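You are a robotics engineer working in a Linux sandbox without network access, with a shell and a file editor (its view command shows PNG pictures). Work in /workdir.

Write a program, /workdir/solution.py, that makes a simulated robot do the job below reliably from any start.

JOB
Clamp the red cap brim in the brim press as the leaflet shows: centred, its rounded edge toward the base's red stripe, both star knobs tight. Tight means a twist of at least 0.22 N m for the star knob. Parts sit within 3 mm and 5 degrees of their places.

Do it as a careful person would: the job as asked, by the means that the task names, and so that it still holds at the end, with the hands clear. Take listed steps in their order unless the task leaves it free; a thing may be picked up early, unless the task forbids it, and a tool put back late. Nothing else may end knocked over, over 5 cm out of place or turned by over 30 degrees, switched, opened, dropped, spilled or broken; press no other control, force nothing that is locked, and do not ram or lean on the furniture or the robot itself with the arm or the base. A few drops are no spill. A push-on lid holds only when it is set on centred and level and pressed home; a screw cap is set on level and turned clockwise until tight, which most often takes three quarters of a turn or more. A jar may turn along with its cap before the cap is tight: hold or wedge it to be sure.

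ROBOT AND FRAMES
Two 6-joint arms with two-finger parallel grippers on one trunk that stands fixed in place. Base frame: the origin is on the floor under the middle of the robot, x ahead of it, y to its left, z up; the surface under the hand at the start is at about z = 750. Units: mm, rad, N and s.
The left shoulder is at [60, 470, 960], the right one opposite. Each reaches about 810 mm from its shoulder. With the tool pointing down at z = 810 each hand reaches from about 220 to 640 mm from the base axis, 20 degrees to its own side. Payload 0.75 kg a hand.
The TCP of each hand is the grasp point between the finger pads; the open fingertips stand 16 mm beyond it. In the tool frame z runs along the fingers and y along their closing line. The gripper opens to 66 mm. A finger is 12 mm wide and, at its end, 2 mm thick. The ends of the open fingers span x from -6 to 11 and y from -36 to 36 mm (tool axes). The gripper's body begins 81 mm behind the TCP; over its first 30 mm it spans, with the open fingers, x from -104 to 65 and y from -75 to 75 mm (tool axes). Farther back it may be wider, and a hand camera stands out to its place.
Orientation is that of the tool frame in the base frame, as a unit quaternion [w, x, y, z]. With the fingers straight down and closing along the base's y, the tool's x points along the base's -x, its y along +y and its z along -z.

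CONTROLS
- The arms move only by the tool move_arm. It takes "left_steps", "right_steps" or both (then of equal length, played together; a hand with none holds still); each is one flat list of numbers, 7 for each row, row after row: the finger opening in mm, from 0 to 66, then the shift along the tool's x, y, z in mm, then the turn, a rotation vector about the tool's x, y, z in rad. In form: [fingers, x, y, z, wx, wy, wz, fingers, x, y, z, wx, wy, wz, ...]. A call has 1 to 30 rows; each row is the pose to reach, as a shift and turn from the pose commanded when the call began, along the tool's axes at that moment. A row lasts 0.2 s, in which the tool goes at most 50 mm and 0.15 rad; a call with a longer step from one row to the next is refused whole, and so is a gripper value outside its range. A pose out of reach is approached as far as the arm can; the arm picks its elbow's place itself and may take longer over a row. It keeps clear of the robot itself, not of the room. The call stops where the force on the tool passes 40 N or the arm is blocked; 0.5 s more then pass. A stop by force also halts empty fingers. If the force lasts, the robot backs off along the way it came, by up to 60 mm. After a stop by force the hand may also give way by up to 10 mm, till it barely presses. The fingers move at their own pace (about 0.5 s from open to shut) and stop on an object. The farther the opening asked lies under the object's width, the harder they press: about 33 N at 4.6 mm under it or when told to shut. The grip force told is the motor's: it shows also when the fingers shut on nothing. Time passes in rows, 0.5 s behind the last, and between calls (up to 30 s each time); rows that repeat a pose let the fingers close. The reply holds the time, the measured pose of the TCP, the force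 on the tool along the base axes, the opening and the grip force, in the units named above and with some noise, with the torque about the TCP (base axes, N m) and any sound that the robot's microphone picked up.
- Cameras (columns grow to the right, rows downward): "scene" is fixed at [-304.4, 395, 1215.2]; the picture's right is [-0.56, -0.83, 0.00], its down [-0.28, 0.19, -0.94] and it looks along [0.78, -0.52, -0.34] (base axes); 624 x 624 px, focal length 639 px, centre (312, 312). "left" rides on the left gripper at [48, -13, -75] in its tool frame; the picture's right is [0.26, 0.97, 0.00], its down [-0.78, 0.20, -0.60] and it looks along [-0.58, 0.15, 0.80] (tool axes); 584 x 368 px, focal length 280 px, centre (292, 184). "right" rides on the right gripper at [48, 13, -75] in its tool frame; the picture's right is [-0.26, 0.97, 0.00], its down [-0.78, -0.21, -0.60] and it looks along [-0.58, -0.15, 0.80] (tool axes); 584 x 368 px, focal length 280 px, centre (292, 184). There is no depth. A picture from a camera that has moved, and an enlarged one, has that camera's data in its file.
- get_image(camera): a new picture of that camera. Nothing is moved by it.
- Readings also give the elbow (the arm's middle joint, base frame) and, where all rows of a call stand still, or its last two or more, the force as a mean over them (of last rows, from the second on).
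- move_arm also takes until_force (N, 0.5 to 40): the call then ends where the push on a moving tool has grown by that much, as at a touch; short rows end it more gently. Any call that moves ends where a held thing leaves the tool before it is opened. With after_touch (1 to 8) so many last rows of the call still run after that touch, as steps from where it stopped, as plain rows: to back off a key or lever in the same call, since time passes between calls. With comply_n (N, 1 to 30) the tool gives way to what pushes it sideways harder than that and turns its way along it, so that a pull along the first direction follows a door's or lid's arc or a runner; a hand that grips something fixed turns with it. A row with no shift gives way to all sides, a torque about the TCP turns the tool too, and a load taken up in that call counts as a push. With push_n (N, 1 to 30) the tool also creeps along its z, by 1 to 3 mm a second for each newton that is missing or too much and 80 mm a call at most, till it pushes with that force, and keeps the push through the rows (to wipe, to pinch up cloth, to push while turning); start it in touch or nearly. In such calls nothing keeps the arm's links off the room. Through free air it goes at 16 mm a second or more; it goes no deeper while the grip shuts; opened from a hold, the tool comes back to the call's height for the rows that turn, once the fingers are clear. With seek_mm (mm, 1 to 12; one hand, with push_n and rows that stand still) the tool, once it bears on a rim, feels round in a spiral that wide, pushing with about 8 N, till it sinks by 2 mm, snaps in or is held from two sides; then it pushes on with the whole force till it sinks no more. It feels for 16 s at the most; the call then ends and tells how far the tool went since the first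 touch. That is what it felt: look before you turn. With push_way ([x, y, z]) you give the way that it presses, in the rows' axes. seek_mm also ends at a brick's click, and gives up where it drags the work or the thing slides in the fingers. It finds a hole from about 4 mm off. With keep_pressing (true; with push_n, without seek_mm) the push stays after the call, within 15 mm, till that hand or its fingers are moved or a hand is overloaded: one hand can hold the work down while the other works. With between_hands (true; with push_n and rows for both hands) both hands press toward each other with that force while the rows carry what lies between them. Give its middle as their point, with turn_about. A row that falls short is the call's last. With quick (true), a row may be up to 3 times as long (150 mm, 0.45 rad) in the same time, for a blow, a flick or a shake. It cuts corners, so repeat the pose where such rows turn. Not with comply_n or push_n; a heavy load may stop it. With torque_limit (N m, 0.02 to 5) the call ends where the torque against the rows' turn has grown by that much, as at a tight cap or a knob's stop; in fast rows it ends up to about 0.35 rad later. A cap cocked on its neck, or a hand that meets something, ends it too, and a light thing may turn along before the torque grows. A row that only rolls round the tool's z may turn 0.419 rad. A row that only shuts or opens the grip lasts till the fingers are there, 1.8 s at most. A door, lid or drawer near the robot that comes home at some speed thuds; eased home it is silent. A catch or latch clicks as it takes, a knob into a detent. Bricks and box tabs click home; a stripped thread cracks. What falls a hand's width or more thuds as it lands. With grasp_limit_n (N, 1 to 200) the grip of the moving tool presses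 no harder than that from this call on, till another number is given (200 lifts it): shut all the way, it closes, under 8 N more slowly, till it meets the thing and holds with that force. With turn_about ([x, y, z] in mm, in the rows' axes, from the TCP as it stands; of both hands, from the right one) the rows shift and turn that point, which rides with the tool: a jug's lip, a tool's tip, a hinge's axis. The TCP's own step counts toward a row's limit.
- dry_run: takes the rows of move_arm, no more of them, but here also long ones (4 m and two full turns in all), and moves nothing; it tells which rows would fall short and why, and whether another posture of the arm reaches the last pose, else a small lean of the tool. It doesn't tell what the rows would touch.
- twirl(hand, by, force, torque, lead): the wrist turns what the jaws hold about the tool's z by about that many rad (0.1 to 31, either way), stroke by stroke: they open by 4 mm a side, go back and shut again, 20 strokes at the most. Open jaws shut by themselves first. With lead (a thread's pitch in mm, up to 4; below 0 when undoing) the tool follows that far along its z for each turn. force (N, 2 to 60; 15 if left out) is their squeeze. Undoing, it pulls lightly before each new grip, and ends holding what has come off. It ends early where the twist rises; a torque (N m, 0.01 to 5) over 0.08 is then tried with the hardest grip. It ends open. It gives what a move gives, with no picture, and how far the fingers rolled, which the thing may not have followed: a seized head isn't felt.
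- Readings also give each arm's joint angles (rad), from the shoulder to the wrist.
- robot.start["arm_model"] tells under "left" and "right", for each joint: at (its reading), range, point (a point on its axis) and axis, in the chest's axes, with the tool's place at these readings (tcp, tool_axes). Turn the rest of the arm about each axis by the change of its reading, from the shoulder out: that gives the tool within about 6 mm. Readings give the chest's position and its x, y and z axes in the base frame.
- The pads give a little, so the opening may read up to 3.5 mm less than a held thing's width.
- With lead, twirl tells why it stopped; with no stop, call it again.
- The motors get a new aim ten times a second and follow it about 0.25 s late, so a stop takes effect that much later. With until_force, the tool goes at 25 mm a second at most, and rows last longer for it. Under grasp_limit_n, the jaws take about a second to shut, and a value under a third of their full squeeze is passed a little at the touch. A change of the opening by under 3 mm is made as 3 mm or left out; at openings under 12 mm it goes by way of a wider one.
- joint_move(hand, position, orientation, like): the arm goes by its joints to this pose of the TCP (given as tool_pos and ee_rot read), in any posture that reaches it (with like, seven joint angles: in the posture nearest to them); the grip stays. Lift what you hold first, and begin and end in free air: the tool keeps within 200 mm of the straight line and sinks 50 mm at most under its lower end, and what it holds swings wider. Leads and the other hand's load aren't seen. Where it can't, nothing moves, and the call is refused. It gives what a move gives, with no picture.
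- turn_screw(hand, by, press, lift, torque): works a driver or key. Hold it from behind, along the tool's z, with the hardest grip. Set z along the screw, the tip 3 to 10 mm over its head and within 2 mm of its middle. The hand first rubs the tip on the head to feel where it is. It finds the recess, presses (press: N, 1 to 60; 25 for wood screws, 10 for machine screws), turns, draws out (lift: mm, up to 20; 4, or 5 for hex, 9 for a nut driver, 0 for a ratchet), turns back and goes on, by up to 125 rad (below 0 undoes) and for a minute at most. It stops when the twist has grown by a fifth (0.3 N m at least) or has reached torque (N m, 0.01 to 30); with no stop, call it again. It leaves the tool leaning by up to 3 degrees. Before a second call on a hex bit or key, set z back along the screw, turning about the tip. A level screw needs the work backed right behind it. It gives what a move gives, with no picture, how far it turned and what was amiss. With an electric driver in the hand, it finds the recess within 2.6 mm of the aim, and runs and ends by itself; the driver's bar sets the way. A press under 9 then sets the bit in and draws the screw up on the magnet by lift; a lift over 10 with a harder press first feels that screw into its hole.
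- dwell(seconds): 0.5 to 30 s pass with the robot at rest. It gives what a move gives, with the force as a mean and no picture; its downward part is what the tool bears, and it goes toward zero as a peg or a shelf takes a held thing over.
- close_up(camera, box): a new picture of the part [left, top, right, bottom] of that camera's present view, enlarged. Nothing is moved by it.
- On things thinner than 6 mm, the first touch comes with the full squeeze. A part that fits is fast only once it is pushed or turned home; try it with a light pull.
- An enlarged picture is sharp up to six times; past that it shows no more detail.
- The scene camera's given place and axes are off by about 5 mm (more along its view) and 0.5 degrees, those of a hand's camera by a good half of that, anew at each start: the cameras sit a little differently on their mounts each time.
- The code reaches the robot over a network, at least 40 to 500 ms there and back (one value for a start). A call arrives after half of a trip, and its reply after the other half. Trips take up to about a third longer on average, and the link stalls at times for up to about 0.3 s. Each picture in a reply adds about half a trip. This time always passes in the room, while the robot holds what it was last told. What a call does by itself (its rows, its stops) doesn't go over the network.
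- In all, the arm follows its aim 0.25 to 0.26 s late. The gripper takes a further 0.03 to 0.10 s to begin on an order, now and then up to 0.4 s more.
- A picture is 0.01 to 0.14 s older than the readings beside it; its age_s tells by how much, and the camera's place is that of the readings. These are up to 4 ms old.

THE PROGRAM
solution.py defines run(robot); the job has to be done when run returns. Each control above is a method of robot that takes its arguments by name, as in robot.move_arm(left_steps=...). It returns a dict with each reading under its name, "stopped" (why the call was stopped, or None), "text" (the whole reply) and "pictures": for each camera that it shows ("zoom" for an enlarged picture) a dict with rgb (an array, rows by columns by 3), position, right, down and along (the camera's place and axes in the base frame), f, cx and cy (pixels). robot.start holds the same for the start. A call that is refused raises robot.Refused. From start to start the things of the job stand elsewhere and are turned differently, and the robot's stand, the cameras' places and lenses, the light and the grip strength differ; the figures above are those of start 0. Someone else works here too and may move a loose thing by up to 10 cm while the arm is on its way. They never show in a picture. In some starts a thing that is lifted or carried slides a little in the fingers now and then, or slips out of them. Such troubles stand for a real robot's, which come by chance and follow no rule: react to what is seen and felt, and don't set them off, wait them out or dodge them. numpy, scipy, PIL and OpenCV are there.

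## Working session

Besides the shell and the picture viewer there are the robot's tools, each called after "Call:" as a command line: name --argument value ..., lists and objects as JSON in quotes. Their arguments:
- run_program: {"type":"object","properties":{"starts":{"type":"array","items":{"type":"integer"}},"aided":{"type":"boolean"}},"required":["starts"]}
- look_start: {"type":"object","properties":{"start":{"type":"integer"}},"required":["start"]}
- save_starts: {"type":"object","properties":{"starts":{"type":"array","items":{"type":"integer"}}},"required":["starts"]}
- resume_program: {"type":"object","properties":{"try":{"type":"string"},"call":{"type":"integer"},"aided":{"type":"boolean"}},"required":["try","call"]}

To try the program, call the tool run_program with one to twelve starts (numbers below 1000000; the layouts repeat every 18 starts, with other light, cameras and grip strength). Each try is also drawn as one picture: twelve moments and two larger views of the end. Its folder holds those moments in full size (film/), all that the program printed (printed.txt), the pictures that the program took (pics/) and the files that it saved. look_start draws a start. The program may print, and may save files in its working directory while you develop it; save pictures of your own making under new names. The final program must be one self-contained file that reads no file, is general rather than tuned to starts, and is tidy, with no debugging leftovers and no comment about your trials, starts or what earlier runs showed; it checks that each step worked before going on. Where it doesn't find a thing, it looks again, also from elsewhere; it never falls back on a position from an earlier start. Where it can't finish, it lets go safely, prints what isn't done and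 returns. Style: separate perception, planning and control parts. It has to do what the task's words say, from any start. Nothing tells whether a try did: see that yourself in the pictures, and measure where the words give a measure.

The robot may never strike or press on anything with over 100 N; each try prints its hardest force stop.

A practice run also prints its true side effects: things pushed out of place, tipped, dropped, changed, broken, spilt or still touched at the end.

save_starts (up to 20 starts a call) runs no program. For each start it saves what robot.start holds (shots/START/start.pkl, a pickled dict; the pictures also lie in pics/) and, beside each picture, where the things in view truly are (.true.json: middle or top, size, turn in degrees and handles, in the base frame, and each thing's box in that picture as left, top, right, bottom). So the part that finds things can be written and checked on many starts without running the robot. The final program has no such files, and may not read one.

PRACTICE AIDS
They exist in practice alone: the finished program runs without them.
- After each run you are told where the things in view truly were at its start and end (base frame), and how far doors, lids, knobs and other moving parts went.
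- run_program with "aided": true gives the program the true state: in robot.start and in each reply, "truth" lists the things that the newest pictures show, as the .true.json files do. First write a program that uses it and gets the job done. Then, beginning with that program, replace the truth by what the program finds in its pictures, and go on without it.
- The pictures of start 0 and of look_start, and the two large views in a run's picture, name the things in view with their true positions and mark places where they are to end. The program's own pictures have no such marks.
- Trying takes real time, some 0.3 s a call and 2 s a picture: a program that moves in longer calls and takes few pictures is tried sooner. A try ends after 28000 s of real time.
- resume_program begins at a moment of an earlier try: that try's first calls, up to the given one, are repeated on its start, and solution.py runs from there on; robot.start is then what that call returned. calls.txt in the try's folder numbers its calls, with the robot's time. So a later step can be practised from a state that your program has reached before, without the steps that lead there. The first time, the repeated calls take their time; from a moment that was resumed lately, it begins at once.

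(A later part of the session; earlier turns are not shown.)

```bash
cd /workdir && cat src/35_world.py src/40_eyes.py
```

```text
# ======================================================================================
# Perception: one estimate of where the things, the hands and the cameras truly are
# ======================================================================================

@dataclass(eq=False)
class Thing:
    """A thing, with its pose in its parent: the room (None), a hand or another thing."""
    kind: Kind
    parent: object
    local: np.ndarray
    slot: slice = None
    prior: tuple = None
    plainness: float = 1.0   # how well its edges show in this light


def spread_of(kind, T, across, up, tilt, yaw):
    """The covariance of twist for these deviations, in the parent's axes about the middle."""
    about = adjoint(inv(T) @ shift(*carry(T, kind.mesh.middle)[0]))
    return about @ np.diag(np.square([across, across, up, tilt, tilt, yaw])) @ about.T


class World:
    """An iterated Kalman filter over the things' poses and the errors of arms and cameras.

    An arm's errors are the pose of its stand, joint offsets, flex under its own weight,
    the camera's mount, and a slack that is renewed as the arm moves.
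    """

    ARM_ERRORS = {"stand": [4, 4, 4, 0.012, 0.012, 0.001], "joints": [0.035] * 6,
                  "flex": [1e-6, 0.015, 0.015, 0.006, 0.006, 1e-6], "slack": [0.001] * 6,
                  "mount": [2.7, 2.7, 4.5, 0.006, 0.006, 0.006]}
    SCENE_ERROR = [5, 5, 9, 0.009, 0.009, 0.009]
    SIGHTING_ERROR = np.diag(np.square([0.1] * 3 + [0.0005] * 3))

    def __init__(self, start):
        self.arms = {hand: Kinematics(start, hand) for hand in HANDS}
        errors = {(hand, name): size for hand in HANDS for name, size in self.ARM_ERRORS.items()}
        errors["scene", "mount"] = self.SCENE_ERROR
        self.slots = {key: slice(6 * i, 6 * i + 6) for i, key in enumerate(errors)}
        self.sizes = np.concatenate(list(errors.values()))
        self.cov = np.diag(self.sizes ** 2)
        self.errors = np.zeros(len(self.cov))
        self.mounts = {name: camera_pose(picture) for name, picture in start["pictures"].items()}
        for hand in HANDS:
            self.mounts[hand] = inv(self.arms[hand].start_tool) @ self.mounts[hand]
        self.last_joints = {hand: self.arms[hand].read(start) for hand in HANDS}
        self.things = []

    def all(self, kind):
        return [thing for thing in self.things if thing.kind is kind]

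    def missing(self, kind):
        """How many are still to be found: there are two of each small thing, and one of the others."""
        return 1 + kind.small - len(self.all(kind))

    # ---- poses

    def error(self, *key):
        return self.errors[self.slots[key]]

    def stand(self, hand):
        at = shift(*self.arms[hand].shoulder)
        return at @ nudge(self.error(hand, "stand")) @ inv(at)

    def bend(self, hand, q):
        """How far the true joint angles lie from those read."""
        return (self.error(hand, "joints") + self.error(hand, "slack")
                + self.error(hand, "flex") * self.arms[hand].loads(q))

    def tool(self, hand, q):
        """The true tool poses for these joint readings."""
        return self.stand(hand) @ self.arms[hand].tool(q + self.bend(hand, q))

    def joints_for(self, hand, T):
        """The joint readings for these true tool poses; NaN beyond the reach."""
        q = self.arms[hand].solve(inv(self.stand(hand)) @ T)
        return q - self.bend(hand, q - self.error(hand, "joints"))

    def mount(self, camera):
        return self.mounts[camera] @ nudge(self.error(camera, "mount"))

    def pose(self, what, joints=None):
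        """The pose in the room of a thing or a hand."""
        if what is None:
            return np.eye(4)
        if isinstance(what, Thing):
            return self.pose(what.parent, joints) @ what.local
        return self.tool(what, (joints or self.last_joints)[what])

    def camera(self, view):
        return self.pose(view.camera if view.camera in HANDS else None, view.joints) @ self.mount(view.camera)

    def motion(self, what, joints):
        """How each entry of the state moves a thing or a hand, as twists in the room."""
        if isinstance(what, Thing):
            out = self.motion(what.parent, joints)
            if what.slot:
                out[:, what.slot] = adjoint(self.pose(what, joints))
            return out
        out = np.zeros((6, len(self.cov)))
        if what in HANDS:
            arm, q = self.arms[what], joints[what]
            screws = adjoint(self.stand(what)) @ arm.screws(q + self.bend(what, q))
            out[:, self.slots[what, "stand"]] = adjoint(shift(*arm.shoulder))
            out[:, self.slots[what, "joints"]] = out[:, self.slots[what, "slack"]] = screws
            out[:, self.slots[what, "flex"]] = screws * arm.loads(q)
        return out

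    def relative(self, view, thing):
        """A thing's pose in a camera, and how the state moves it there (in the thing's axes)."""
        T, camera = self.pose(thing, view.joints), self.camera(view)
        motion = self.motion(thing, view.joints) - self.motion(view.camera, view.joints)
        motion[:, self.slots[view.camera, "mount"]] -= adjoint(camera)
        return inv(camera) @ T, adjoint(inv(T)) @ motion

    # ---- changes

    def add(self, kind, local, spread, parent=None):
        thing = Thing(kind, parent, local, slice(len(self.cov), len(self.cov) + 6))
        self.cov = np.pad(self.cov, (0, 6))
        self.things.append(thing)
        self.put(thing, parent, local, spread)
        return thing

    def put(self, thing, parent, local, spread):
        """Forget what was known of a thing's pose and take this instead."""
        thing.parent, thing.local, thing.prior = parent, local, (local, spread)
        self.cov[thing.slot] = self.cov[:, thing.slot] = 0
        self.cov[thing.slot, thing.slot] = spread

    def redefine(self, thing, twin):
        """Take other axes for a thing that looks the same in them."""
        thing.local = thing.local @ twin
        self.cov[thing.slot] = adjoint(inv(twin)) @ self.cov[thing.slot]
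        self.cov[:, thing.slot] = self.cov[:, thing.slot] @ adjoint(inv(twin)).T

    def loosen(self, thing, spread):
        self.cov[thing.slot, thing.slot] += spread

    def follow(self, joints):
        """Take new joint readings; the farther an arm went, the less of its slack remains."""
        for hand in HANDS:
            kept = np.exp(-norm(joints[hand] - self.last_joints[hand]) / 0.4)
            slot = self.slots[hand, "slack"]
            self.errors[slot] *= kept
            self.cov[slot] *= kept
            self.cov[:, slot] *= kept
            self.cov[slot, slot] += (1 - kept ** 2) * np.diag(np.square(self.ARM_ERRORS["slack"]))
        self.last_joints = dict(joints)

    def correct(self, step):
        self.errors += step[:len(self.errors)]
        for thing in self.things:
            thing.local = thing.local @ nudge(step[thing.slot])

    def absorb(self, view, thing, found):
        """Update the state with a fit whose pose is in the camera's axes."""
        total = np.zeros(len(self.cov))
        for _ in range(3):
            T, slope = self.relative(view, thing)
            lever = self.cov @ slope.T
            gain = np.linalg.inv(np.eye(6) + found.information @ (slope @ lever + self.SIGHTING_ERROR))
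            step = lever @ gain @ (found.pull - found.information @ (offset(found.pose, T) - slope @ total))
            self.correct(step - total)
            total = step
        self.cov -= lever @ gain @ found.information @ lever.T
        self.cov = (self.cov + self.cov.T) / 2

    def slack_in(self, slope):
        """The covariance of a sighting's twist that no lasting error of the arms explains."""
        columns = [slope[:, self.slots[hand, "slack"]] * self.ARM_ERRORS["slack"] for hand in HANDS]
        return sum(part @ part.T for part in columns) + self.SIGHTING_ERROR

    def adjust(self, sightings, tolerances):
        """Solve afresh from the priors and many (view, thing, fit); odd ones lose their weight."""
        count = len(self.errors)
        for tolerance in tolerances:
            information, pull = np.zeros_like(self.cov), np.zeros(len(self.cov))
            information[:count, :count], pull[:count] = np.diag(self.sizes ** -2), -self.errors / self.sizes ** 2
            for thing in self.things:
                stiffness = information[thing.slot, thing.slot] = np.linalg.inv(thing.prior[1])
                pull[thing.slot] = -stiffness @ offset(thing.prior[0], thing.local)
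            for view, thing, found in sightings:
                T, slope = self.relative(view, thing)
                gain = np.linalg.inv(np.eye(6) + found.information @ self.slack_in(slope) * tolerance ** 2)
                for hand in HANDS:
                    slope[:, self.slots[hand, "slack"]] = 0
                miss = offset(found.pose, T)
                gain *= found.match ** 2 / (1 + miss @ gain @ found.information @ miss / 12)
                information += slope.T @ gain @ found.information @ slope
                pull += slope.T @ gain @ (found.pull - found.information @ miss)
            self.cov = np.linalg.inv(information)
            self.correct(self.cov @ pull)


def camera_pose(picture):
    axes = [picture["right"], picture["down"], picture["along"]]
    return pose(square_up(np.transpose(axes)), picture["position"])


# ======================================================================================
# Perception: looking, tracking and finding
# ======================================================================================

WORK_AREA = ((STAND_FRONT, -520), (770, 560))
TABLE_GRID = Grid((0, -700), (1000, 760), 2)


def area_round(point, radius):
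    return np.clip([point[:2] - radius, point[:2] + radius], *WORK_AREA)


class Eyes:
    """Takes pictures and keeps the world's estimate in step with them."""

    def __init__(self, link, world):
        self.link, self.world = link, world
        self.tables, self.fingers = {}, []
        self.known = np.zeros(TABLE_GRID.shape, bool)
        self.edge = STAND_FRONT   # where the table begins

    def look(self, camera):
        return self.view_of(camera, self.link.call("get_image", camera=camera)["pictures"][camera], self.link.reply)

    def view_of(self, camera, picture, reply):
        arms = self.world.arms
        joints = {hand: arms[hand].read(reply) for hand in HANDS}
        if camera in HANDS:
            exact = arms[camera].solve(camera_pose(picture) @ inv(self.world.mounts[camera]))
            if np.abs(exact - joints[camera]).max() < 0.02:
                joints[camera] = exact
        view = View(camera, picture, joints, {hand: reply[hand + "_opening"] for hand in HANDS})
        self.prepare(view)
        return view

    def prepare(self, view):
        """Mask the camera's own fingers and set its white balance."""
        view.table = self.tables.get(view.camera, view.table)
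        if view.camera in HANDS:
            back = inv(self.world.mount(view.camera))
            view.mask([(hull, back @ shift(y=side * view.openings[view.camera] / 2))
                       for side, hull in FINGER_HULLS.items()])

    def sight(self, view, without=None):
        """What may hide a thing in this view: the other things, the other grippers and the robot's stand."""
        world = self.world
        camera = world.camera(view)
        solids = [(thing.kind.mesh, world.pose(thing, view.joints))
                  for thing in world.things if thing is not without] + [(STAND, shift())]
        for hand in sorted(set(HANDS) - {view.camera}):
            tool = world.pose(hand, view.joints)
            solids += [(GRIPPER_BODY, tool)] + [(hull, tool @ shift(y=side * view.openings[hand] / 2))
                                                for side, hull in FINGER_HULLS.items()]
        return Sight(view, camera, [(mesh, inv(camera) @ T) for mesh, T in solids])

    # ---- things whose place is about known

    def measure(self, view, thing, doubt=0.0):
        """Fit a thing where it is expected; doubt widens the search by so many times the slack."""
        world = self.world
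        T, slope = world.relative(view, thing)
        if not view.may_show(thing.kind.mesh, T):
            return Fit(T)
        solids = self.sight(view, thing).solids if thing.slot else []
        spread = 1.5 * slope @ world.cov @ slope.T + doubt ** 2 * world.slack_in(slope) + world.SIGHTING_ERROR
        found = fit(thing.kind, [Sight(view, np.eye(4), solids)], T, spread)
        return replace(found, enough=found.enough * thing.plainness)

    def remeasure(self, view, thing, moved, found):
        """A fit that allows for `moved` having been pushed a little, if it is clearly the better one."""
        before = self.world.cov.copy()
        self.world.loosen(moved, spread_of(moved.kind, moved.local, 5, 0.2, 0.001, min(4 / moved.kind.mesh.radius, 0.3)))
        wider = self.measure(view, thing)
        if wider.points >= 20 and wider.match > max(found.match + 0.15, 0.7):
            return wider
        self.world.cov = before
        return found

    def digest(self, view, focus=None, without=None):
        """Update all that a picture shows, the large things first. Gives the fit of each thing in view."""
        seen = {}
        for thing in sorted(self.world.things, key=lambda thing: (thing.kind is not BASE, -thing.kind.mesh.radius)):
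            if thing is without or (found := self.measure(view, thing)).points < 20:
                continue
            press = thing if thing.kind is BASE else thing.parent
            if found.match < 0.6 and isinstance(press, Thing) and not thing.kind.small:
                found = self.remeasure(view, thing, press, found)
            if found.match < 0.8 and thing is focus:
                found = self.remeasure(view, thing, thing, found)
            if found.good:
                self.world.absorb(view, thing, found)
            seen[thing] = found
        return seen

    def finger_sightings(self, view):
        """The fingertips tell how the camera sits on its hand."""
        view.mask(())
        fingers = [Thing(kind, view.camera, shift(y=side * view.openings[view.camera] / 2))
                   for side, kind in FINGERS.items()]
        return [(view, finger, self.measure(view, finger)) for finger in fingers]

    # ---- things whose place is not known

    def floors_under(self, points):
        """The heights of the table, the boards and the base's plate under these points."""
        heights = np.full(len(points), TABLE)
        for thing in self.world.things:
            if thing.kind in (BRIM_BOARD, CLAMP_BOARD, BASE):
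                local = carry(inv(self.world.pose(thing)), points)
                over = (np.abs(local) < thing.kind.mesh.vertices.max(0))[:, :2].all(1)
                heights[over] = TABLE + (PLATE_TOP if thing.kind is BASE else BOARD_TOP)
        return np.unique(heights)

    def best_sights(self, sights, kind, T, count):
        """The sights that show most of a thing at pose T."""
        def shown(sight):
            points = carry(inv(sight.camera) @ T, kind.surface[0][::10])
            free = sight.view.is_free(sight.view.project(points)) & (points[:, 2] > 20)
            free[free] = ~hidden(points[free], sight.solids)
            return free.mean() ** 2 * sight.view.f / norm(points.mean(0))

        merits = np.array([shown(sight) for sight in sights])
        return [sights[i] for i in np.argsort(-merits)[:count] if merits[i] > 0.1 * merits.max()]

    def coverage(self, views, points):
        """How many good pictures there are of each point."""
        return sum((view.shows(carry(inv(self.world.camera(view)), points), 250) for view in views),
                   np.zeros(len(points)))

    def open_table(self, points):
        """Which points lie over the table and clear of the leaflet, whose drawings look like the things."""
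        clear = points[..., 0] > self.edge
        for leaflet in self.world.all(LEAFLET):
            local = carry(inv(self.world.pose(leaflet)), points)
            clear &= (np.abs(local[..., 0]) > 215) | (local[..., 1] < -102)
        return clear

    def restings(self, kind, roll, yaw, x, y):
        """The poses of a thing that lies like this, on each floor or holder that is there."""
        for floor in self.floors_under(carry(kind.resting(roll, yaw, x, y, TABLE), kind.surface[0])):
            for lift in kind.lifts if floor == TABLE + BOARD_TOP else (0,):
                yield kind.resting(roll, yaw, x, y, floor + lift)

    def hunches(self, kind, sights, area, count, without):
        """Resting poses where the colours suggest a thing of this kind, or where a holder would offer it."""
        grid = Grid(area[0] - 32, area[1] + 32, 4 if kind.small else 6)
        cells = np.dstack([grid.point(*np.indices(grid.shape)), np.full(grid.shape, TABLE)])
        volume, allowed = ColourVolume(sights, grid), self.open_table(cells).astype(float)
        for thing in self.world.things:
            if kind.small and thing is not without and set(thing.kind.colours) & set(kind.colours):
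                allowed[grid.index(carry(self.world.pose(thing), thing.kind.cloud))] *= 0.6
        proposals = volume.proposals(kind, 4 + count * (len(kind.rests) + 2), allowed)
        for merit, *place in proposals:
            if merit > 0.4 * proposals[min(count, len(proposals)) - 1][0]:
                yield from self.restings(kind, *place)
        for mould in self.world.all(UPPER) if kind.small else ():
            top = self.world.pose(mould) @ shift(z=BAR_TOP)
            over = (np.abs(carry(inv(top), cells)[..., :2]) < (130, 20)).all(-1)
            for _, *place in volume.proposals(kind, 6, over, top[2, 3]) if over.any() else ():
                yield kind.resting(*place, top[2, 3])
        for board in self.world.all(CLAMP_BOARD) if kind is WASHER else ():
            for (*_, x, y), way in itertools.product(board.kind.holders, (1, -1)):
                yield self.world.pose(board) @ shift(way * x, way * y, BOARD_TOP + kind.lifts[-1])

    def variants(self, kind, T):
        """The other ways in which a thing could lie at or close by the place of pose T."""
        x, y, z = kind.middle_at(T)
        yield from T @ shift(np.array([-12, 12]))
        for roll, period in kind.rests:
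            for yaw in heading(T[:3, 0]) + np.arange(0, max(period - 0.01, 0.01), WHOLE / 12 if kind.small else HALF):
                if z < TABLE + 60:
                    yield from self.restings(kind, roll, yaw, x, y)
                else:
                    yield kind.resting(roll, yaw, x, y, carry(T, kind.mesh.vertices)[:, 2].min())

    def scored(self, kind, sights, guesses):
        """The fitted poses, each after its score for edges and colours."""
        for T in guesses:
            chosen = self.best_sights(sights, kind, T, 4)
            tilt = 0.13 if kind.leans else 0.03
            found = fit(kind, chosen, T, spread_of(kind, T, 4, 3, tilt, 0.08 + 2 / kind.mesh.radius))
            if found.points >= 20 and self.open_table(kind.middle_at(found.pose)[None])[0]:
                yield found.match * (0.3 + 0.7 * colour_match(kind, chosen, found.pose)), found.pose

    def distinct(self, kind, scored, without=None):
        """The scored poses, best first, that lie clear of one another and of known things."""
        rivals = [thing for thing in self.world.things if thing is not without
                  and (thing.kind is kind or (not thing.parent and thing.kind.small and kind.small))]
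        taken = [(point, 7 if thing.parent else 16) for thing in rivals
                 for point in carry(self.world.pose(thing), np.outer((0.3, 1, 1.7), thing.kind.mesh.middle))]
        out = []
        for score, T in sorted(scored, key=lambda entry: -entry[0]):
            if all(norm((kind.middle_at(T) - other)[:2]) > apart for other, apart in taken):
                out.append((score, T))
                taken.append((kind.middle_at(T), 16))
        return out

    def candidates(self, kind, views, area, count, without=None, guesses=()):
        """Scored poses of a kind in an area, best first; a doubtful one among the first few is tried all ways."""
        sights = [self.sight(view, without) for view in views]
        hunches = self.hunches(kind, sights, area, count + len(self.world.all(kind)), without)
        scored = list(self.scored(kind, sights, (*guesses, *hunches)))
        for score, T in self.distinct(kind, scored, without)[:count]:
            if score < kind.sure_score + 0.1:
                scored += self.scored(kind, sights, self.variants(kind, T))
        return self.distinct(kind, scored, without)

    # ---- the first look round

    def balance(self, views):
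        """Each camera's white balance, from the colour of the table top."""
        x, y = np.mgrid[250:600:6, -350:400:6].reshape(2, -1)
        points = np.c_[x, y, np.full(len(x), TABLE)]
        for camera in sorted({view.camera for view in views}):
            samples = []
            for view in (view for view in views if view.camera == camera):
                pixels = view.project(carry(inv(self.world.camera(view)), points))
                samples.append(hues(view.rgb).reshape(-1, 3)[view.index(pixels[view.is_free(pixels)])])
            self.tables[camera] = table_hues(np.vstack(samples))

    def find_boards(self, views):
        """The two largest patches of wood; the brim's board is the one with red over it."""
        sights = [self.sight(view) for view in views]
        volume = ColourVolume(sights, Grid(*WORK_AREA, 8))
        places = [np.array(place[3:]) for place in volume.proposals(BRIM_BOARD, 20)]
        places = places[:1] + [place for place in places if norm(place - places[0]) > 220][:1]
        if len(places) < 2:
            return False
        red = ndimage.uniform_filter(volume.layer(("brim",), 6), 25)
        places.sort(key=lambda place: -red[volume.grid.index(place)])
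        for kind, place in zip((BRIM_BOARD, CLAMP_BOARD), places):
            guesses = kind.resting(0, np.arange(8) * HALF / 8, *place, TABLE)
            chosen = self.best_sights(sights, kind, guesses[0], 3)
            merits = [sum(fit(kind, [sight], T, spread_of(kind, T, 20, 8, 0.03, 0.1)).match for sight in chosen)
                      for T in guesses]
            T = guesses[np.argmax(merits)]
            self.world.add(kind, T, spread_of(kind, T, 15, 0.2, 0.001, 0.12))
        return True

    def find_leaflet(self, views):
        """The large white sheet that faces the robot, with bare table before and beside it."""
        sights = [self.sight(view) for view in views]
        volume = ColourVolume(sights, Grid((400, -450), (1000, 500), 10))
        patches = (("white", [(x, z / 2 - 95, z) for x in range(-200, 201, 25) for z in (21, 70)]),
                   ("table", [(x, -115, 0) for x in range(-200, 201, 25)]),
                   ("table", [(x, y, 0) for x in (-235, 235) for y in (-80, -50)]))
        turns = shift(z=TABLE) @ turn_z(np.linspace(-0.6, 0.6, 19) - QUARTER)
        scores = np.array([np.prod([volume.mean((colour,), carry(turn, np.array(spots))) for colour, spots in patches], 0)
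                           for turn in turns])
        turn, i, j = np.unravel_index(scores.argmax(), scores.shape)
        T = shift(*volume.grid.point(i, j)) @ turns[turn]
        for size in (20, 8):
            T = fit(LEAFLET, sights, T, spread_of(LEAFLET, T, size, 0.2, 0.001, size / 200)).pose
        self.world.add(LEAFLET, T, spread_of(LEAFLET, T, 5, 0.2, 0.001, 0.03))

    def find_edge(self, views):
        """The table's near edge: the line along y on which the pictures agree in showing a step in tone."""
        nearest = min(carry(thing.local, thing.kind.mesh.vertices)[:, 0].min() for thing in self.world.things)
        grid = Grid((STAND_FRONT, -400), (max(nearest, STAND_FRONT) + 12, 400), 2)
        steps, seen = np.zeros((2,) + grid.shape)
        for sight in map(self.sight, views):
            free = sight.view.free * sight.view.uncovered(sight.solids)
            free = grid.sample(sight, cv2.erode(free, disc(4)).astype(np.float32), TABLE)
            tones = np.dstack([grid.sample(sight, tone, TABLE) for tone in cv2.split(sight.view.tones)])
            step = norm(cv2.blur(slopes(tones)[1], (9, 1))) / sight.view.faint
            steps += free * ndimage.maximum_filter1d(step ** 2 / (step ** 2 + 1), 3, 0)
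            seen += free
        profile = steps.sum(1) / (seen.sum(1) + 300)
        if profile.max() > 0.45:
            self.edge = grid.point(profile.argmax(), 0)[0]

    def home(self, kind):
        """Where a kind of thing is first looked for: at its board, and the base between the boards."""
        brim, clamp = (self.world.all(board)[0].local[:3, 3] for board in (BRIM_BOARD, CLAMP_BOARD))
        return (brim + clamp) / 2 if kind is BASE else brim if kind in (LOWER, BRIM) else clamp

    def find(self, kinds, views, doubt):
        """Add what is missing of these kinds, and calibrate; where two claim one place, the likelier has it."""
        world = self.world
        kinds = [kind for kind in kinds if world.missing(kind)]
        found = [(score, kind, T) for kind in kinds
                 for score, T in self.candidates(kind, views, area_round(self.home(kind), 270), world.missing(kind))]
        for score, kind, T in sorted(found, key=lambda entry: -entry[0]):
            if score > kind.sure_score and world.missing(kind) and self.distinct(kind, [(score, T)]):
                world.add(kind, *found_at(kind, T))
        if kinds:
            self.calibrate(views, doubt)

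    def calibrate(self, views, doubt):
        """Fit all known things in all views, then solve for everything together."""
        sightings = self.fingers + [(view, thing, self.measure(view, thing, doubt))
                                    for view in views for thing in self.world.things]
        self.world.adjust([entry for entry in sightings if entry[2].good], np.geomspace(doubt, 1, 5))

    def find_landmarks(self, views):
        """Set up the cameras and find the boards. Gives whether both were found."""
        self.fingers = []
        for hand in HANDS:
            self.fingers += max((self.finger_sightings(view) for view in views if view.camera == hand),
                                key=lambda sightings: sum(found.match for *_, found in sightings))
        self.world.adjust(self.fingers, (1, 1))
        for _ in range(2):
            for view in views:
                self.prepare(view)
            self.balance(views)
        return self.find_boards(views)

    def find_all(self, views):
        """Calibrate on the large things, then find the small ones."""
        for doubt in (8, 5):
            self.calibrate(views, doubt)
        self.find((BASE, BRIM), views, 3)
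        self.find((LOWER, UPPER), views, 3)
        self.find_leaflet(views)
        self.find_edge(views)
        self.find((KNOB, SLEEVE, WASHER), views, 2)
        self.find((BASE, BRIM, LOWER, UPPER), views, 3)
        self.find((KNOB, SLEEVE, WASHER), views, 2)
        self.turn_boards()
        self.chart(views)

    def turn_boards(self):
        """A board looks the same after half a turn; what it offers shows where its holders are."""
        for board_kind, kind in ((BRIM_BOARD, BRIM), (CLAMP_BOARD, WASHER)):
            for board in self.world.all(board_kind):
                holders = np.array(board_kind.holders)[:, 3:]
                places = np.reshape([(inv(board.local) @ thing.local)[:2, 3] for thing in self.world.all(kind)], (-1, 1, 2))
                if norm(places + holders).min(initial=99) < norm(places - holders).min(initial=99):
                    self.world.redefine(board, turn_z(HALF))

    def chart(self, views):
        """Mark as known the cells that show bare table, and those under and close to known things."""
        seen, bare = np.zeros((2,) + TABLE_GRID.shape)
        for view in views:
            sight = self.sight(view)
            free = view.free * view.uncovered(sight.solids)
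            tint = (hues(view.rgb) - view.table) / (1.1, 0.06, 0.06)
            seen += TABLE_GRID.sample(sight, free.astype(np.float32), TABLE)
            bare += TABLE_GRID.sample(sight, (free * (norm(tint) < 1)).astype(np.float32), TABLE)
        covered = np.zeros(TABLE_GRID.shape, np.uint8)
        for thing in self.world.things:
            covered[TABLE_GRID.index(carry(self.world.pose(thing), thing.kind.cloud))] = 1
        known = cv2.dilate(covered, disc(7)) | ((bare > 0.5 * seen) & (seen > 0.5))
        self.known |= cv2.morphologyEx(known, cv2.MORPH_CLOSE, disc(6)) > 0
        self.known[:TABLE_GRID.index(np.array([self.edge, 0]))[0]] = False


def found_at(kind, T):
    """The pose and covariance with which a thing that was just found enters the estimate."""
    if kind is BASE:
        T = kind.resting(0, heading(T[:3, 0]), *T[:2, 3], TABLE)
        return T, spread_of(kind, T, 4, 0.2, 0.001, 0.03)
    return T, spread_of(kind, T, 3, 3, 0.08 if kind.leans else 0.03, 0.05 + 1 / kind.mesh.radius)
```

```bash
cd /workdir && cat src/65_skills.py
```

```text
# ======================================================================================
# Control: skills
# ======================================================================================

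class Worker:
    """Looks about, takes up, sets down, drags and screws. One arm works, the other is parked."""

    PARKS = {hand: shift(300, y, TABLE + 360) @ tool_down(0) for hand, y in zip(HANDS, (440, -440))}
    STROKE = (-1.8, 2.2)       # the wrist's roll at the start and at the end of a stroke
    SEARCH = ((130, 0), (130, 0.05), (250, 0.05), (250, 0.1), (700, 0.15))   # radius, concession on the score
    TIGHT = 0.32               # N m beyond the friction of an idle stroke

    def __init__(self, robot):
        self.world = World(robot.start)
        self.link = Link(robot, self.world)
        self.eyes = Eyes(self.link, self.world)
        self.arms = self.link.arms
        self.reaches = {hand: Reach(self.world, hand) for hand in HANDS}
        self.blanks = {hand: self.eyes.view_of(hand, robot.start["pictures"][hand], robot.start) for hand in HANDS}
        self.busy = None

    def terrain(self, without=None):
        return Terrain(self.world, self.eyes.known, self.eyes.edge, without)

    # ---- getting about

    def begin(self):
        for hand, arm in self.arms.items():
            arm.jump(self.world.joints_for(hand, self.PARKS[hand]))

    def park(self):
        if self.busy:
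            self.travel(self.busy, self.PARKS[self.busy])
            self.busy = None

    def travel(self, hand, goal):
        """Go up, across and down to a tool pose in free air."""
        if self.busy != hand:
            self.park()
        self.busy, arm = hand, self.arms[hand]
        if not arm.in_step:
            arm.jump(arm.aim)
        near = finger_points(max(arm.opening, arm.reading("opening")))
        if arm.held:
            near = np.vstack([near, carry(arm.held.local, arm.held.kind.surface[0][::2])])
        arm.follow(self.reaches[hand].route(goal, self.terrain(), near))
        if norm(offset(arm.tool, goal)[:3]) > 15:
            arm.lose_step()
            raise Trouble(f"the {hand} arm fell short of its goal")

    def slide(self, hand, *goals, speed=12.0):
        """Go straight through these tool poses."""
        ends = (self.arms[hand].tool,) + goals
        self.arms[hand].follow(np.vstack([self.reaches[hand].line(*pair) for pair in zip(ends, goals)]), speed)

    def rise(self, hand, height):
        self.slide(hand, *self.reaches[hand].raised(self.arms[hand].tool, np.linspace(0, height, 3))[1:], speed=20)

    def back_off(self, opening):
        """After trouble: free the fingers from what they touch but should not hold, and get clear."""
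        if not self.busy:
            return
        arm = self.arms[self.busy]
        if not arm.held and arm.opening < opening:
            arm.relax()
            arm.open(opening)
        if arm.tool[2, 3] < TABLE + 170:
            self.rise(self.busy, min(TABLE + 190 - arm.tool[2, 3], 90))

    # ---- looking

    def tour(self, hand, points, need, count, close=False):
        """Pictures from several sides that cover these points according to need."""
        tools = self.reaches[hand].viewpoints(self.blanks[hand], points, need, count, self.terrain() if close else None)
        self.arms[hand].opening, views = WIDE_OPEN, []
        while tools:
            steps = np.abs(self.world.joints_for(hand, np.array(tools)) - self.arms[hand].q).max(1)
            self.travel(hand, tools.pop(steps.argmin()))
            views.append(self.eyes.look(hand))
        return views

    def free_hands(self, point):
        """The hands that hold nothing, the handier one for this point first."""
        return sorted((hand for hand in HANDS if not self.arms[hand].held),
                      key=lambda hand: norm(self.reaches[hand].shoulder - point) - 60 * (hand == self.busy))

    def glance(self, hand, thing):
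        """Take a picture from where the hand is. Gives whether the thing is in view; if so, it has to fit."""
        found = self.eyes.digest(self.eyes.look(hand), thing).get(thing)
        if found and not found.good:
            raise Lost(thing)
        return bool(found)

    def look_at(self, thing, count):
        """Measure a thing from several sides. Gives whether most pictures show it."""
        points = carry(self.world.pose(thing), thing.kind.surface[0][::8])
        views = self.tour(self.free_hands(points.mean(0))[0], points, np.ones(len(points)), count, close=True)
        fits = [self.eyes.digest(view, thing).get(thing) for view in views]
        return 2 * sum(found.good for found in fits if found) >= count

    def search(self, kind, around, stages, without=None, guesses=(), views=()):
        """Find a thing, first near a point, then farther out. Gives its pose and the views.

        Each stage looks where the pictures so far show least, then closely at the best doubtful candidate.
        """
        eyes, views, examined = self.eyes, list(views), []

        def look(hand, points, need, count, close):
            for view in self.tour(hand, points, need, count, close):
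                eyes.digest(view, without=without)
                views.append(view)

        for radius, concession in stages:
            (x0, y0), (x1, y1) = area = area_round(around, radius)
            points = np.mgrid[x0:x1:14j, y0:y1:14j, TABLE + 20:TABLE + 21].reshape(3, -1).T
            for hand in self.free_hands(around)[:1 + (radius > 300)]:
                look(hand, points, 0.1 ** eyes.coverage(views, points), 3, radius < 300)
            for again in (True, False):
                found = eyes.candidates(kind, views, area, 1, without, [*guesses, *examined])
                if found and found[0][0] > kind.sure_score - concession:
                    return found[0][1], views
                fresh = [T for _, T in found if all(norm((T - other)[:3, 3]) > 30 for other in examined)]
                if not (again and fresh):
                    break
                examined.append(fresh[0])
                points = carry(fresh[0], kind.surface[0][::8])
                look(self.free_hands(points[0])[0], points, np.ones(len(points)), 2, True)
        raise Trouble(f"the {kind.name} is nowhere to be seen")

    def find(self, kind, views):
        """Search for a thing that these views did not show for sure. Gives them with the new ones."""
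        T, more = self.search(kind, self.eyes.home(kind), self.SEARCH[2:], views=views)
        self.world.add(kind, *found_at(kind, T))
        self.review(more[len(views):])
        return more

    def refind(self, thing, guesses):
        """Search for a thing round the place where it was last. If it is still there, it is hard to see."""
        last = thing.kind.middle_at(self.world.pose(thing))
        T, views = self.search(thing.kind, last, self.SEARCH, thing, guesses)
        if norm(thing.kind.middle_at(T) - last) < 3:
            thing.plainness = max(thing.plainness - 0.25, 0.5)
        self.world.put(thing, None, *found_at(thing.kind, T))
        self.review(views)

    def review(self, views):
        for view in views:
            self.eyes.digest(view)
        self.eyes.chart(views)

    # ---- taking up and setting down

    def approach(self, hand, thing, local, opening, distance):
        """Bring the open fingers round a thing, with two looks on the way."""
        arm, world = self.arms[hand], self.world
        goal = world.pose(thing) @ local
        way = (self.reaches[hand].backed(goal, distance, self.terrain()) - goal)[:3, 3]
        arm.opening = opening
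        self.travel(hand, shift(*way) @ goal)
        for shares in ((0.85, 0.45), (0.3, 0)):
            world.loosen(thing, spread_of(thing.kind, thing.local, 0.7, 0.1, 0.002, 0.005))
            self.glance(hand, thing)
            goal = world.pose(thing) @ local
            self.slide(hand, *(shift(*share * way) @ goal for share in shares))
        if (miss := norm(offset(arm.tool, goal)[:3])) > 4.5:
            raise Trouble(f"the fingers came to rest {miss:.0f} mm from their place at the {thing.kind.name}")

    def grip(self, hand, kind):
        arm = self.arms[hand]
        arm.shut(kind.grip.force)
        if abs(arm.reading("opening") + 1.5 - kind.grip.width) > 4.5:
            raise Trouble(f"the fingers closed to {arm.reading('opening'):.0f} mm at the {kind.name}")

    def take(self, hand, thing, local):
        """Grip a thing with the tool at this pose in its axes, and lift it clear."""
        self.approach(hand, thing, local, thing.kind.grip.opening, 90)
        T = inv(self.arms[hand].tool) @ self.world.pose(thing)
        self.grip(hand, thing.kind)
        T = gripped(thing.kind, T)
        self.world.put(thing, hand, T, slip_spread(thing.kind, T, 0.8, 0.6))
        self.rise(hand, 50)
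        self.check_hold(thing)

    def feel(self, thing):
        """Whether a thing is still in the fingers; if not, it is taken to lie below them."""
        if thing.parent in HANDS and self.arms[thing.parent].reading("opening") < thing.kind.grip.width / 2 - 3:
            T = thing.kind.resting(0, 0, *self.arms[thing.parent].tool[:2, 3], TABLE)
            self.world.put(thing, None, T, spread_of(thing.kind, T, 1, 1, 0.01, 0.01))
        return thing.parent in HANDS

    def check_hold(self, thing):
        """Feel that the thing is still held and see how it lies in the fingers. Gives what the picture shows."""
        if not self.feel(thing):
            raise Lost(thing)
        view, before, trials = self.eyes.look(thing.parent), self.world.cov, []
        for slip in (0.3, 1.5, 4.5, 10):
            self.world.cov = before.copy()
            self.world.loosen(thing, slip_spread(thing.kind, thing.local, slip, 0.15 + slip / 10))
            trials.append((self.eyes.measure(view, thing).match - slip / 60, slip, self.world.cov))
            if max(trials)[0] > 0.85:
                break
        self.world.cov = max(trials)[2]
        return self.eyes.digest(view)

    def tool_over(self, seat, thing, height):
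        """The tool pose that puts the held thing so high over a seat."""
        return shift(z=height) @ self.world.pose(seat.parent) @ seat.local @ inv(thing.local)

    def way_off(self, seat, thing):
        """How far a thing lies from a seat, along the room's axes."""
        return (self.world.pose(thing) - self.world.pose(seat.parent) @ seat.local)[:3, 3]

    def aim(self, thing, seat):
        """Look at the held thing and at the press under it."""
        seen = self.check_hold(thing)
        if seat.parent:
            press = [found for other, found in seen.items() if seat.parent in (other, other.parent)]
            if sum(found.points for found in press) > 100 and max(found.match for found in press) < 0.5:
                raise Lost(seat.parent)
            if thing not in seen or not seen[thing].good:
                raise Trouble(f"the {thing.kind.name} is not seen in the fingers")

    def enter(self, thing, seat):
        """Lower the held thing into a seat. Gives whether it went in."""
        hand = thing.parent
        inside = max(seat.entry - 9, seat.drop - 2)
        self.slide(hand, *(self.tool_over(seat, thing, height) for height in (seat.entry + 14, inside)), speed=8)
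        if not seat.parent:
            return True
        self.world.loosen(seat.parent, spread_of(BASE, seat.parent.local, 0.6, 0.01, 1e-4, 0.005))
        if thing.kind is KNOB:
            return self.start_thread(thing, seat)
        caught = max((seat.entry + inside) / 2 + 1, 2.5)
        if self.way_off(seat, thing)[2] > caught:
            return False
        found = self.check_hold(thing).get(thing)
        tilt = np.arccos(min(abs(self.world.pose(thing)[2, 2]), 1))
        if (found and not found.good) or tilt > (0.25 if thing.kind.small else 0.06):
            return False
        if inside > seat.drop + 3 and self.way_off(seat, thing)[2] < caught:
            self.slide(hand, self.tool_over(seat, thing, seat.drop))
            caught = seat.drop + 4.5
        return self.way_off(seat, thing)[2] < caught

    def set_down(self, thing, seat):
        """Lower the held thing into a seat; where it catches, lift it, look, and try close beside."""
        hand = thing.parent
        self.travel(hand, self.tool_over(seat, thing, seat.entry + 25))
        for probe in seat.probes():
            self.aim(thing, seat)
            if self.enter(thing, probe):
                return
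            self.rise(hand, 25 + seat.entry - self.way_off(seat, thing)[2])
        raise Trouble(f"the {thing.kind.name} catches on its way down")

    def let_go(self, thing, seat):
        """Open the fingers, rise, and see that the thing has stayed. A stud leaves it little play."""
        hand, world = thing.parent, self.world
        local = inv(world.pose(seat.parent)) @ world.pose(thing)
        if thing.kind is not KNOB:
            local[2, 3] = seat.local[2, 3]
        if seat.on_stud:
            local[:2, 3] = seat.local[:2, 3]
        self.arms[hand].open(min(thing.kind.grip.width + 16, WIDE_OPEN))
        world.put(thing, seat.parent, local, spread_of(thing.kind, local, 0.5 if seat.on_stud else 1.5, 1.5, 0.04, 0.03))
        self.rise(hand, 45)
        with suppress(Lost):
            if self.glance(hand, thing):
                return
        if not self.look_at(thing, 2):
            raise Lost(thing)

    def centre(self, hand, local, seat, aside):
        """Close the fingers round a thing that lies so far aside in its seat, and so slide it toward the middle."""
        thing, arm, world = seat.thing, self.arms[hand], self.world
        place = inv(world.pose(seat.parent)) @ world.pose(thing) @ shift(y=-np.clip(aside, -2, 2))
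        self.approach(hand, seat.parent, place @ local, thing.kind.grip.opening, 90)
        goal = world.pose(seat.parent) @ place @ local
        for _ in range(3):
            if abs(offset(goal, arm.tool)[1]) > 0.6:
                self.rise(hand, 30)
                self.slide(hand, goal, speed=8)
        self.grip(hand, thing.kind)
        arm.open(thing.kind.grip.opening)
        world.put(thing, seat.parent, place, spread_of(thing.kind, place, 0.7, 0.5, 0.01, 0.01))
        self.rise(hand, 45)

    def drop_off(self, hand):
        """As a last resort, lower what the hand holds until it touches, and let go."""
        arm = self.arms[hand]
        goal = shift(z=TABLE + 15 - arm.tool[2, 3]) @ arm.tool
        with suppress(Trouble):
            path = self.reaches[hand].line(arm.tool, goal)
            arm.float_through(path, until_force=12)
        thing = arm.held
        self.world.put(thing, None, *found_at(thing.kind, self.world.pose(thing)))
        arm.open(WIDE_OPEN)
        self.rise(hand, 90)

    # ---- the base

    def drag(self, base, hand, local, stud, step):
        """Draw the base along by a stud, then find where it has got to."""
        arm, world = self.arms[hand], self.world
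        self.approach(hand, base, local, BasePlanner.OPENING, 120)
        arm.shut(200)
        start, state = arm.tool, state_of(world.pose(base))[None]
        try:
            lead = BasePlanner.LEAD / 2
            for _ in range(3):
                short = norm(step) - (arm.tool - start)[:2, 3] @ unit(step)
                if short < 8 or arm.reading("opening") < 3:
                    break
                self.slide(hand, shift(*(step + lead * unit(step))) @ start)
                lead = min(lead + norm(step) - (arm.tool - start)[:2, 3] @ unit(step), 2 * BasePlanner.LEAD)
            arm.relax()
        finally:
            for _ in range(20):
                state = BasePlanner.drawn(state, stud, (arm.tool - start)[None, :2, 3] / 20)
            T = shift(*state[0, :2], TABLE) @ turn_z(state[0, 2])
            world.put(base, None, T, spread_of(BASE, T, 10, 0.2, 0.001, 0.1))
        arm.open(BasePlanner.OPENING)
        self.rise(hand, 80)
        self.refind(base, [base.local])

    # ---- the knobs

    def stroke(self, hand, seat, press=0.0):
        """Turn the tool clockwise about a stud, to the end of a stroke. Gives whether the twist rose before."""
        arm = self.arms[hand]
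        axis = shift(*(self.world.pose(seat.parent) @ seat.local)[:3, 3])
        angle = self.STROKE[1] - arm.q[5]
        turns = turn_z(-np.linspace(0, angle, 2 + int(abs(angle) / 0.14)))
        tools = shift(z=-press) @ axis @ turns @ inv(axis) @ arm.tool
        path = self.reaches[hand].checked(self.world.joints_for(hand, tools))
        arm.float_through(path[:1])
        try:
            arm.float_through(path[1:], torque_limit=0.12)
        except Stopped:
            arm.float_through(arm.q[None])
            return True
        return False

    def start_thread(self, knob, seat):
        """Give the knob its first turn on the stud's tip. Gives whether it then stands a light pull."""
        hand, arm = knob.parent, self.arms[knob.parent]
        roll = arm.q[5]
        if self.stroke(hand, seat, press=6):
            arm.roll(roll - 1 - arm.q[5], 0.14)
            raise Trouble("the star knob binds on its stud")
        start = arm.tool
        for height in (9, 14):
            self.slide(hand, shift(z=height) @ start, speed=8)
            if (arm.tool - start)[2, 3] < height - 5.5:
                arm.relax()
                return True
        return False

    def draw_tight(self, hand, idle):
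        """Turn on in small steps until the twist is well beyond that of an idle stroke."""
        arm = self.arms[hand]
        while arm.aim[5] < arm.model.high[5] - 0.15:
            arm.roll(0.05, 0.03)
            print("   twist", round(arm.twist, 2), round(idle, 2), round(arm.q[5], 2))
            if arm.twist > idle + self.TIGHT:
                return True
        return False

    def knob_hold(self, hand, knob):
        """The strain, and the tool's pose in the knob's axes, of an upright hold at the start of a stroke."""
        holds = turn_z(np.arange(6) * WHOLE / 6) @ shift(z=KNOB.grip.station + 6) @ tool_down(0)
        tools = self.world.pose(knob) @ holds
        best = np.argmin(np.nan_to_num(np.abs(self.world.joints_for(hand, tools)[:, 5] - self.STROKE[0]), nan=9))
        return self.reaches[hand].strain(tools[best]), holds[best]

    def stand_on_stud(self, knob, seat, turned):
        """The knob is on its thread, so only its height and turn are in doubt; the base may have crept."""
        local = (shift(*seat.local[:2, 3], knob.local[2, 3] - PITCH * turned / WHOLE)
                 @ turn_z(heading(knob.local[:3, 0]) - turned))
        self.world.put(knob, seat.parent, local, spread_of(KNOB, local, 0.3, 0.7, 0.002, 0.25))
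        self.world.loosen(seat.parent, spread_of(BASE, seat.parent.local, 1.5, 0.01, 1e-4, 0.012))

    def tighten(self, seat):
        """Screw the knob on this seat down, stroke by stroke, and draw it tight."""
        knob, world = seat.thing, self.world
        self.stand_on_stud(knob, seat, 0)
        hand = min(HANDS, key=lambda hand: self.knob_hold(hand, knob)[0] - 0.3 * (hand == self.busy))
        arm, idle = self.arms[hand], [0.14]
        self.approach(hand, knob, self.knob_hold(hand, knob)[1], KNOB.grip.opening, 60)
        for _ in range(16):
            self.grip(hand, KNOB)
            start = arm.q[5]
            if self.stroke(hand, seat):
                tight = self.draw_tight(hand, np.median(idle))
            else:
                tight, idle = False, idle + [arm.twist]
            print("   stroke", round(arm.q[5] - start, 2), round(arm.twist, 2), arm.tool[:3, 3].round(1), arm.reading("ft_force"), arm.reading("opening"), self.way_off(seat, knob).round(1), [t["centre"] for t in self.link.reply.get("truth", []) if t["name"] == "star knob"])
            self.stand_on_stud(knob, seat, arm.q[5] - start)
            arm.open(KNOB.grip.opening)
            if tight:
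                self.rise(hand, 45)
                if self.way_off(seat, knob)[2] > 3.5:
                    raise Trouble("the star knob is stiff before it is down")
                return True
            arm.roll(self.STROKE[0] - arm.q[5], 0.4)
            self.glance(hand, knob)
            goal = world.pose(knob) @ self.knob_hold(hand, knob)[1]
            if not arm.in_step:
                arm.jump(arm.aim)
            arm.roll(world.joints_for(hand, goal)[5] - arm.q[5], 0.4)
            if norm(offset(arm.tool, goal)[:3]) > 2:
                self.slide(hand, goal)
        raise Trouble("the star knob turns without getting tight")


def gripped(kind, T):
    """The pose in the tool of a thing at T once the fingers have centred it."""
    station = carry(T, np.array([[0, 0, kind.grip.station]]))[0]
    if kind.grip.spins == 2:
        turn = rot(np.cross(T[:3, 1], Y * np.sign(T[1, 1])))
    else:
        turn = rot(np.cross(T[:3, 2], unit(T[:3, 2] * (1, 0, 1))))
    return shift(*station * (1, 0, 1)) @ pose(turn, np.zeros(3)) @ shift(*-station) @ T


def slip_spread(kind, T, along, across):
    """The covariance of twist of a held thing that may have slid so far along and across the pads."""
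    about = adjoint(inv(T) @ shift(*carry(T, np.array([[0, 0, kind.grip.station]]))[0]))
    pivot = 0.015 + along / (22 if kind is WASHER else 33)
    spread = about @ np.diag(np.square([along, across, along, across / 40, pivot, across / 40])) @ about.T
    spread[5, 5] += ({KNOB: 0.4, BRIM: 0.08}.get(kind, 0) * across) ** 2
    return spread
```

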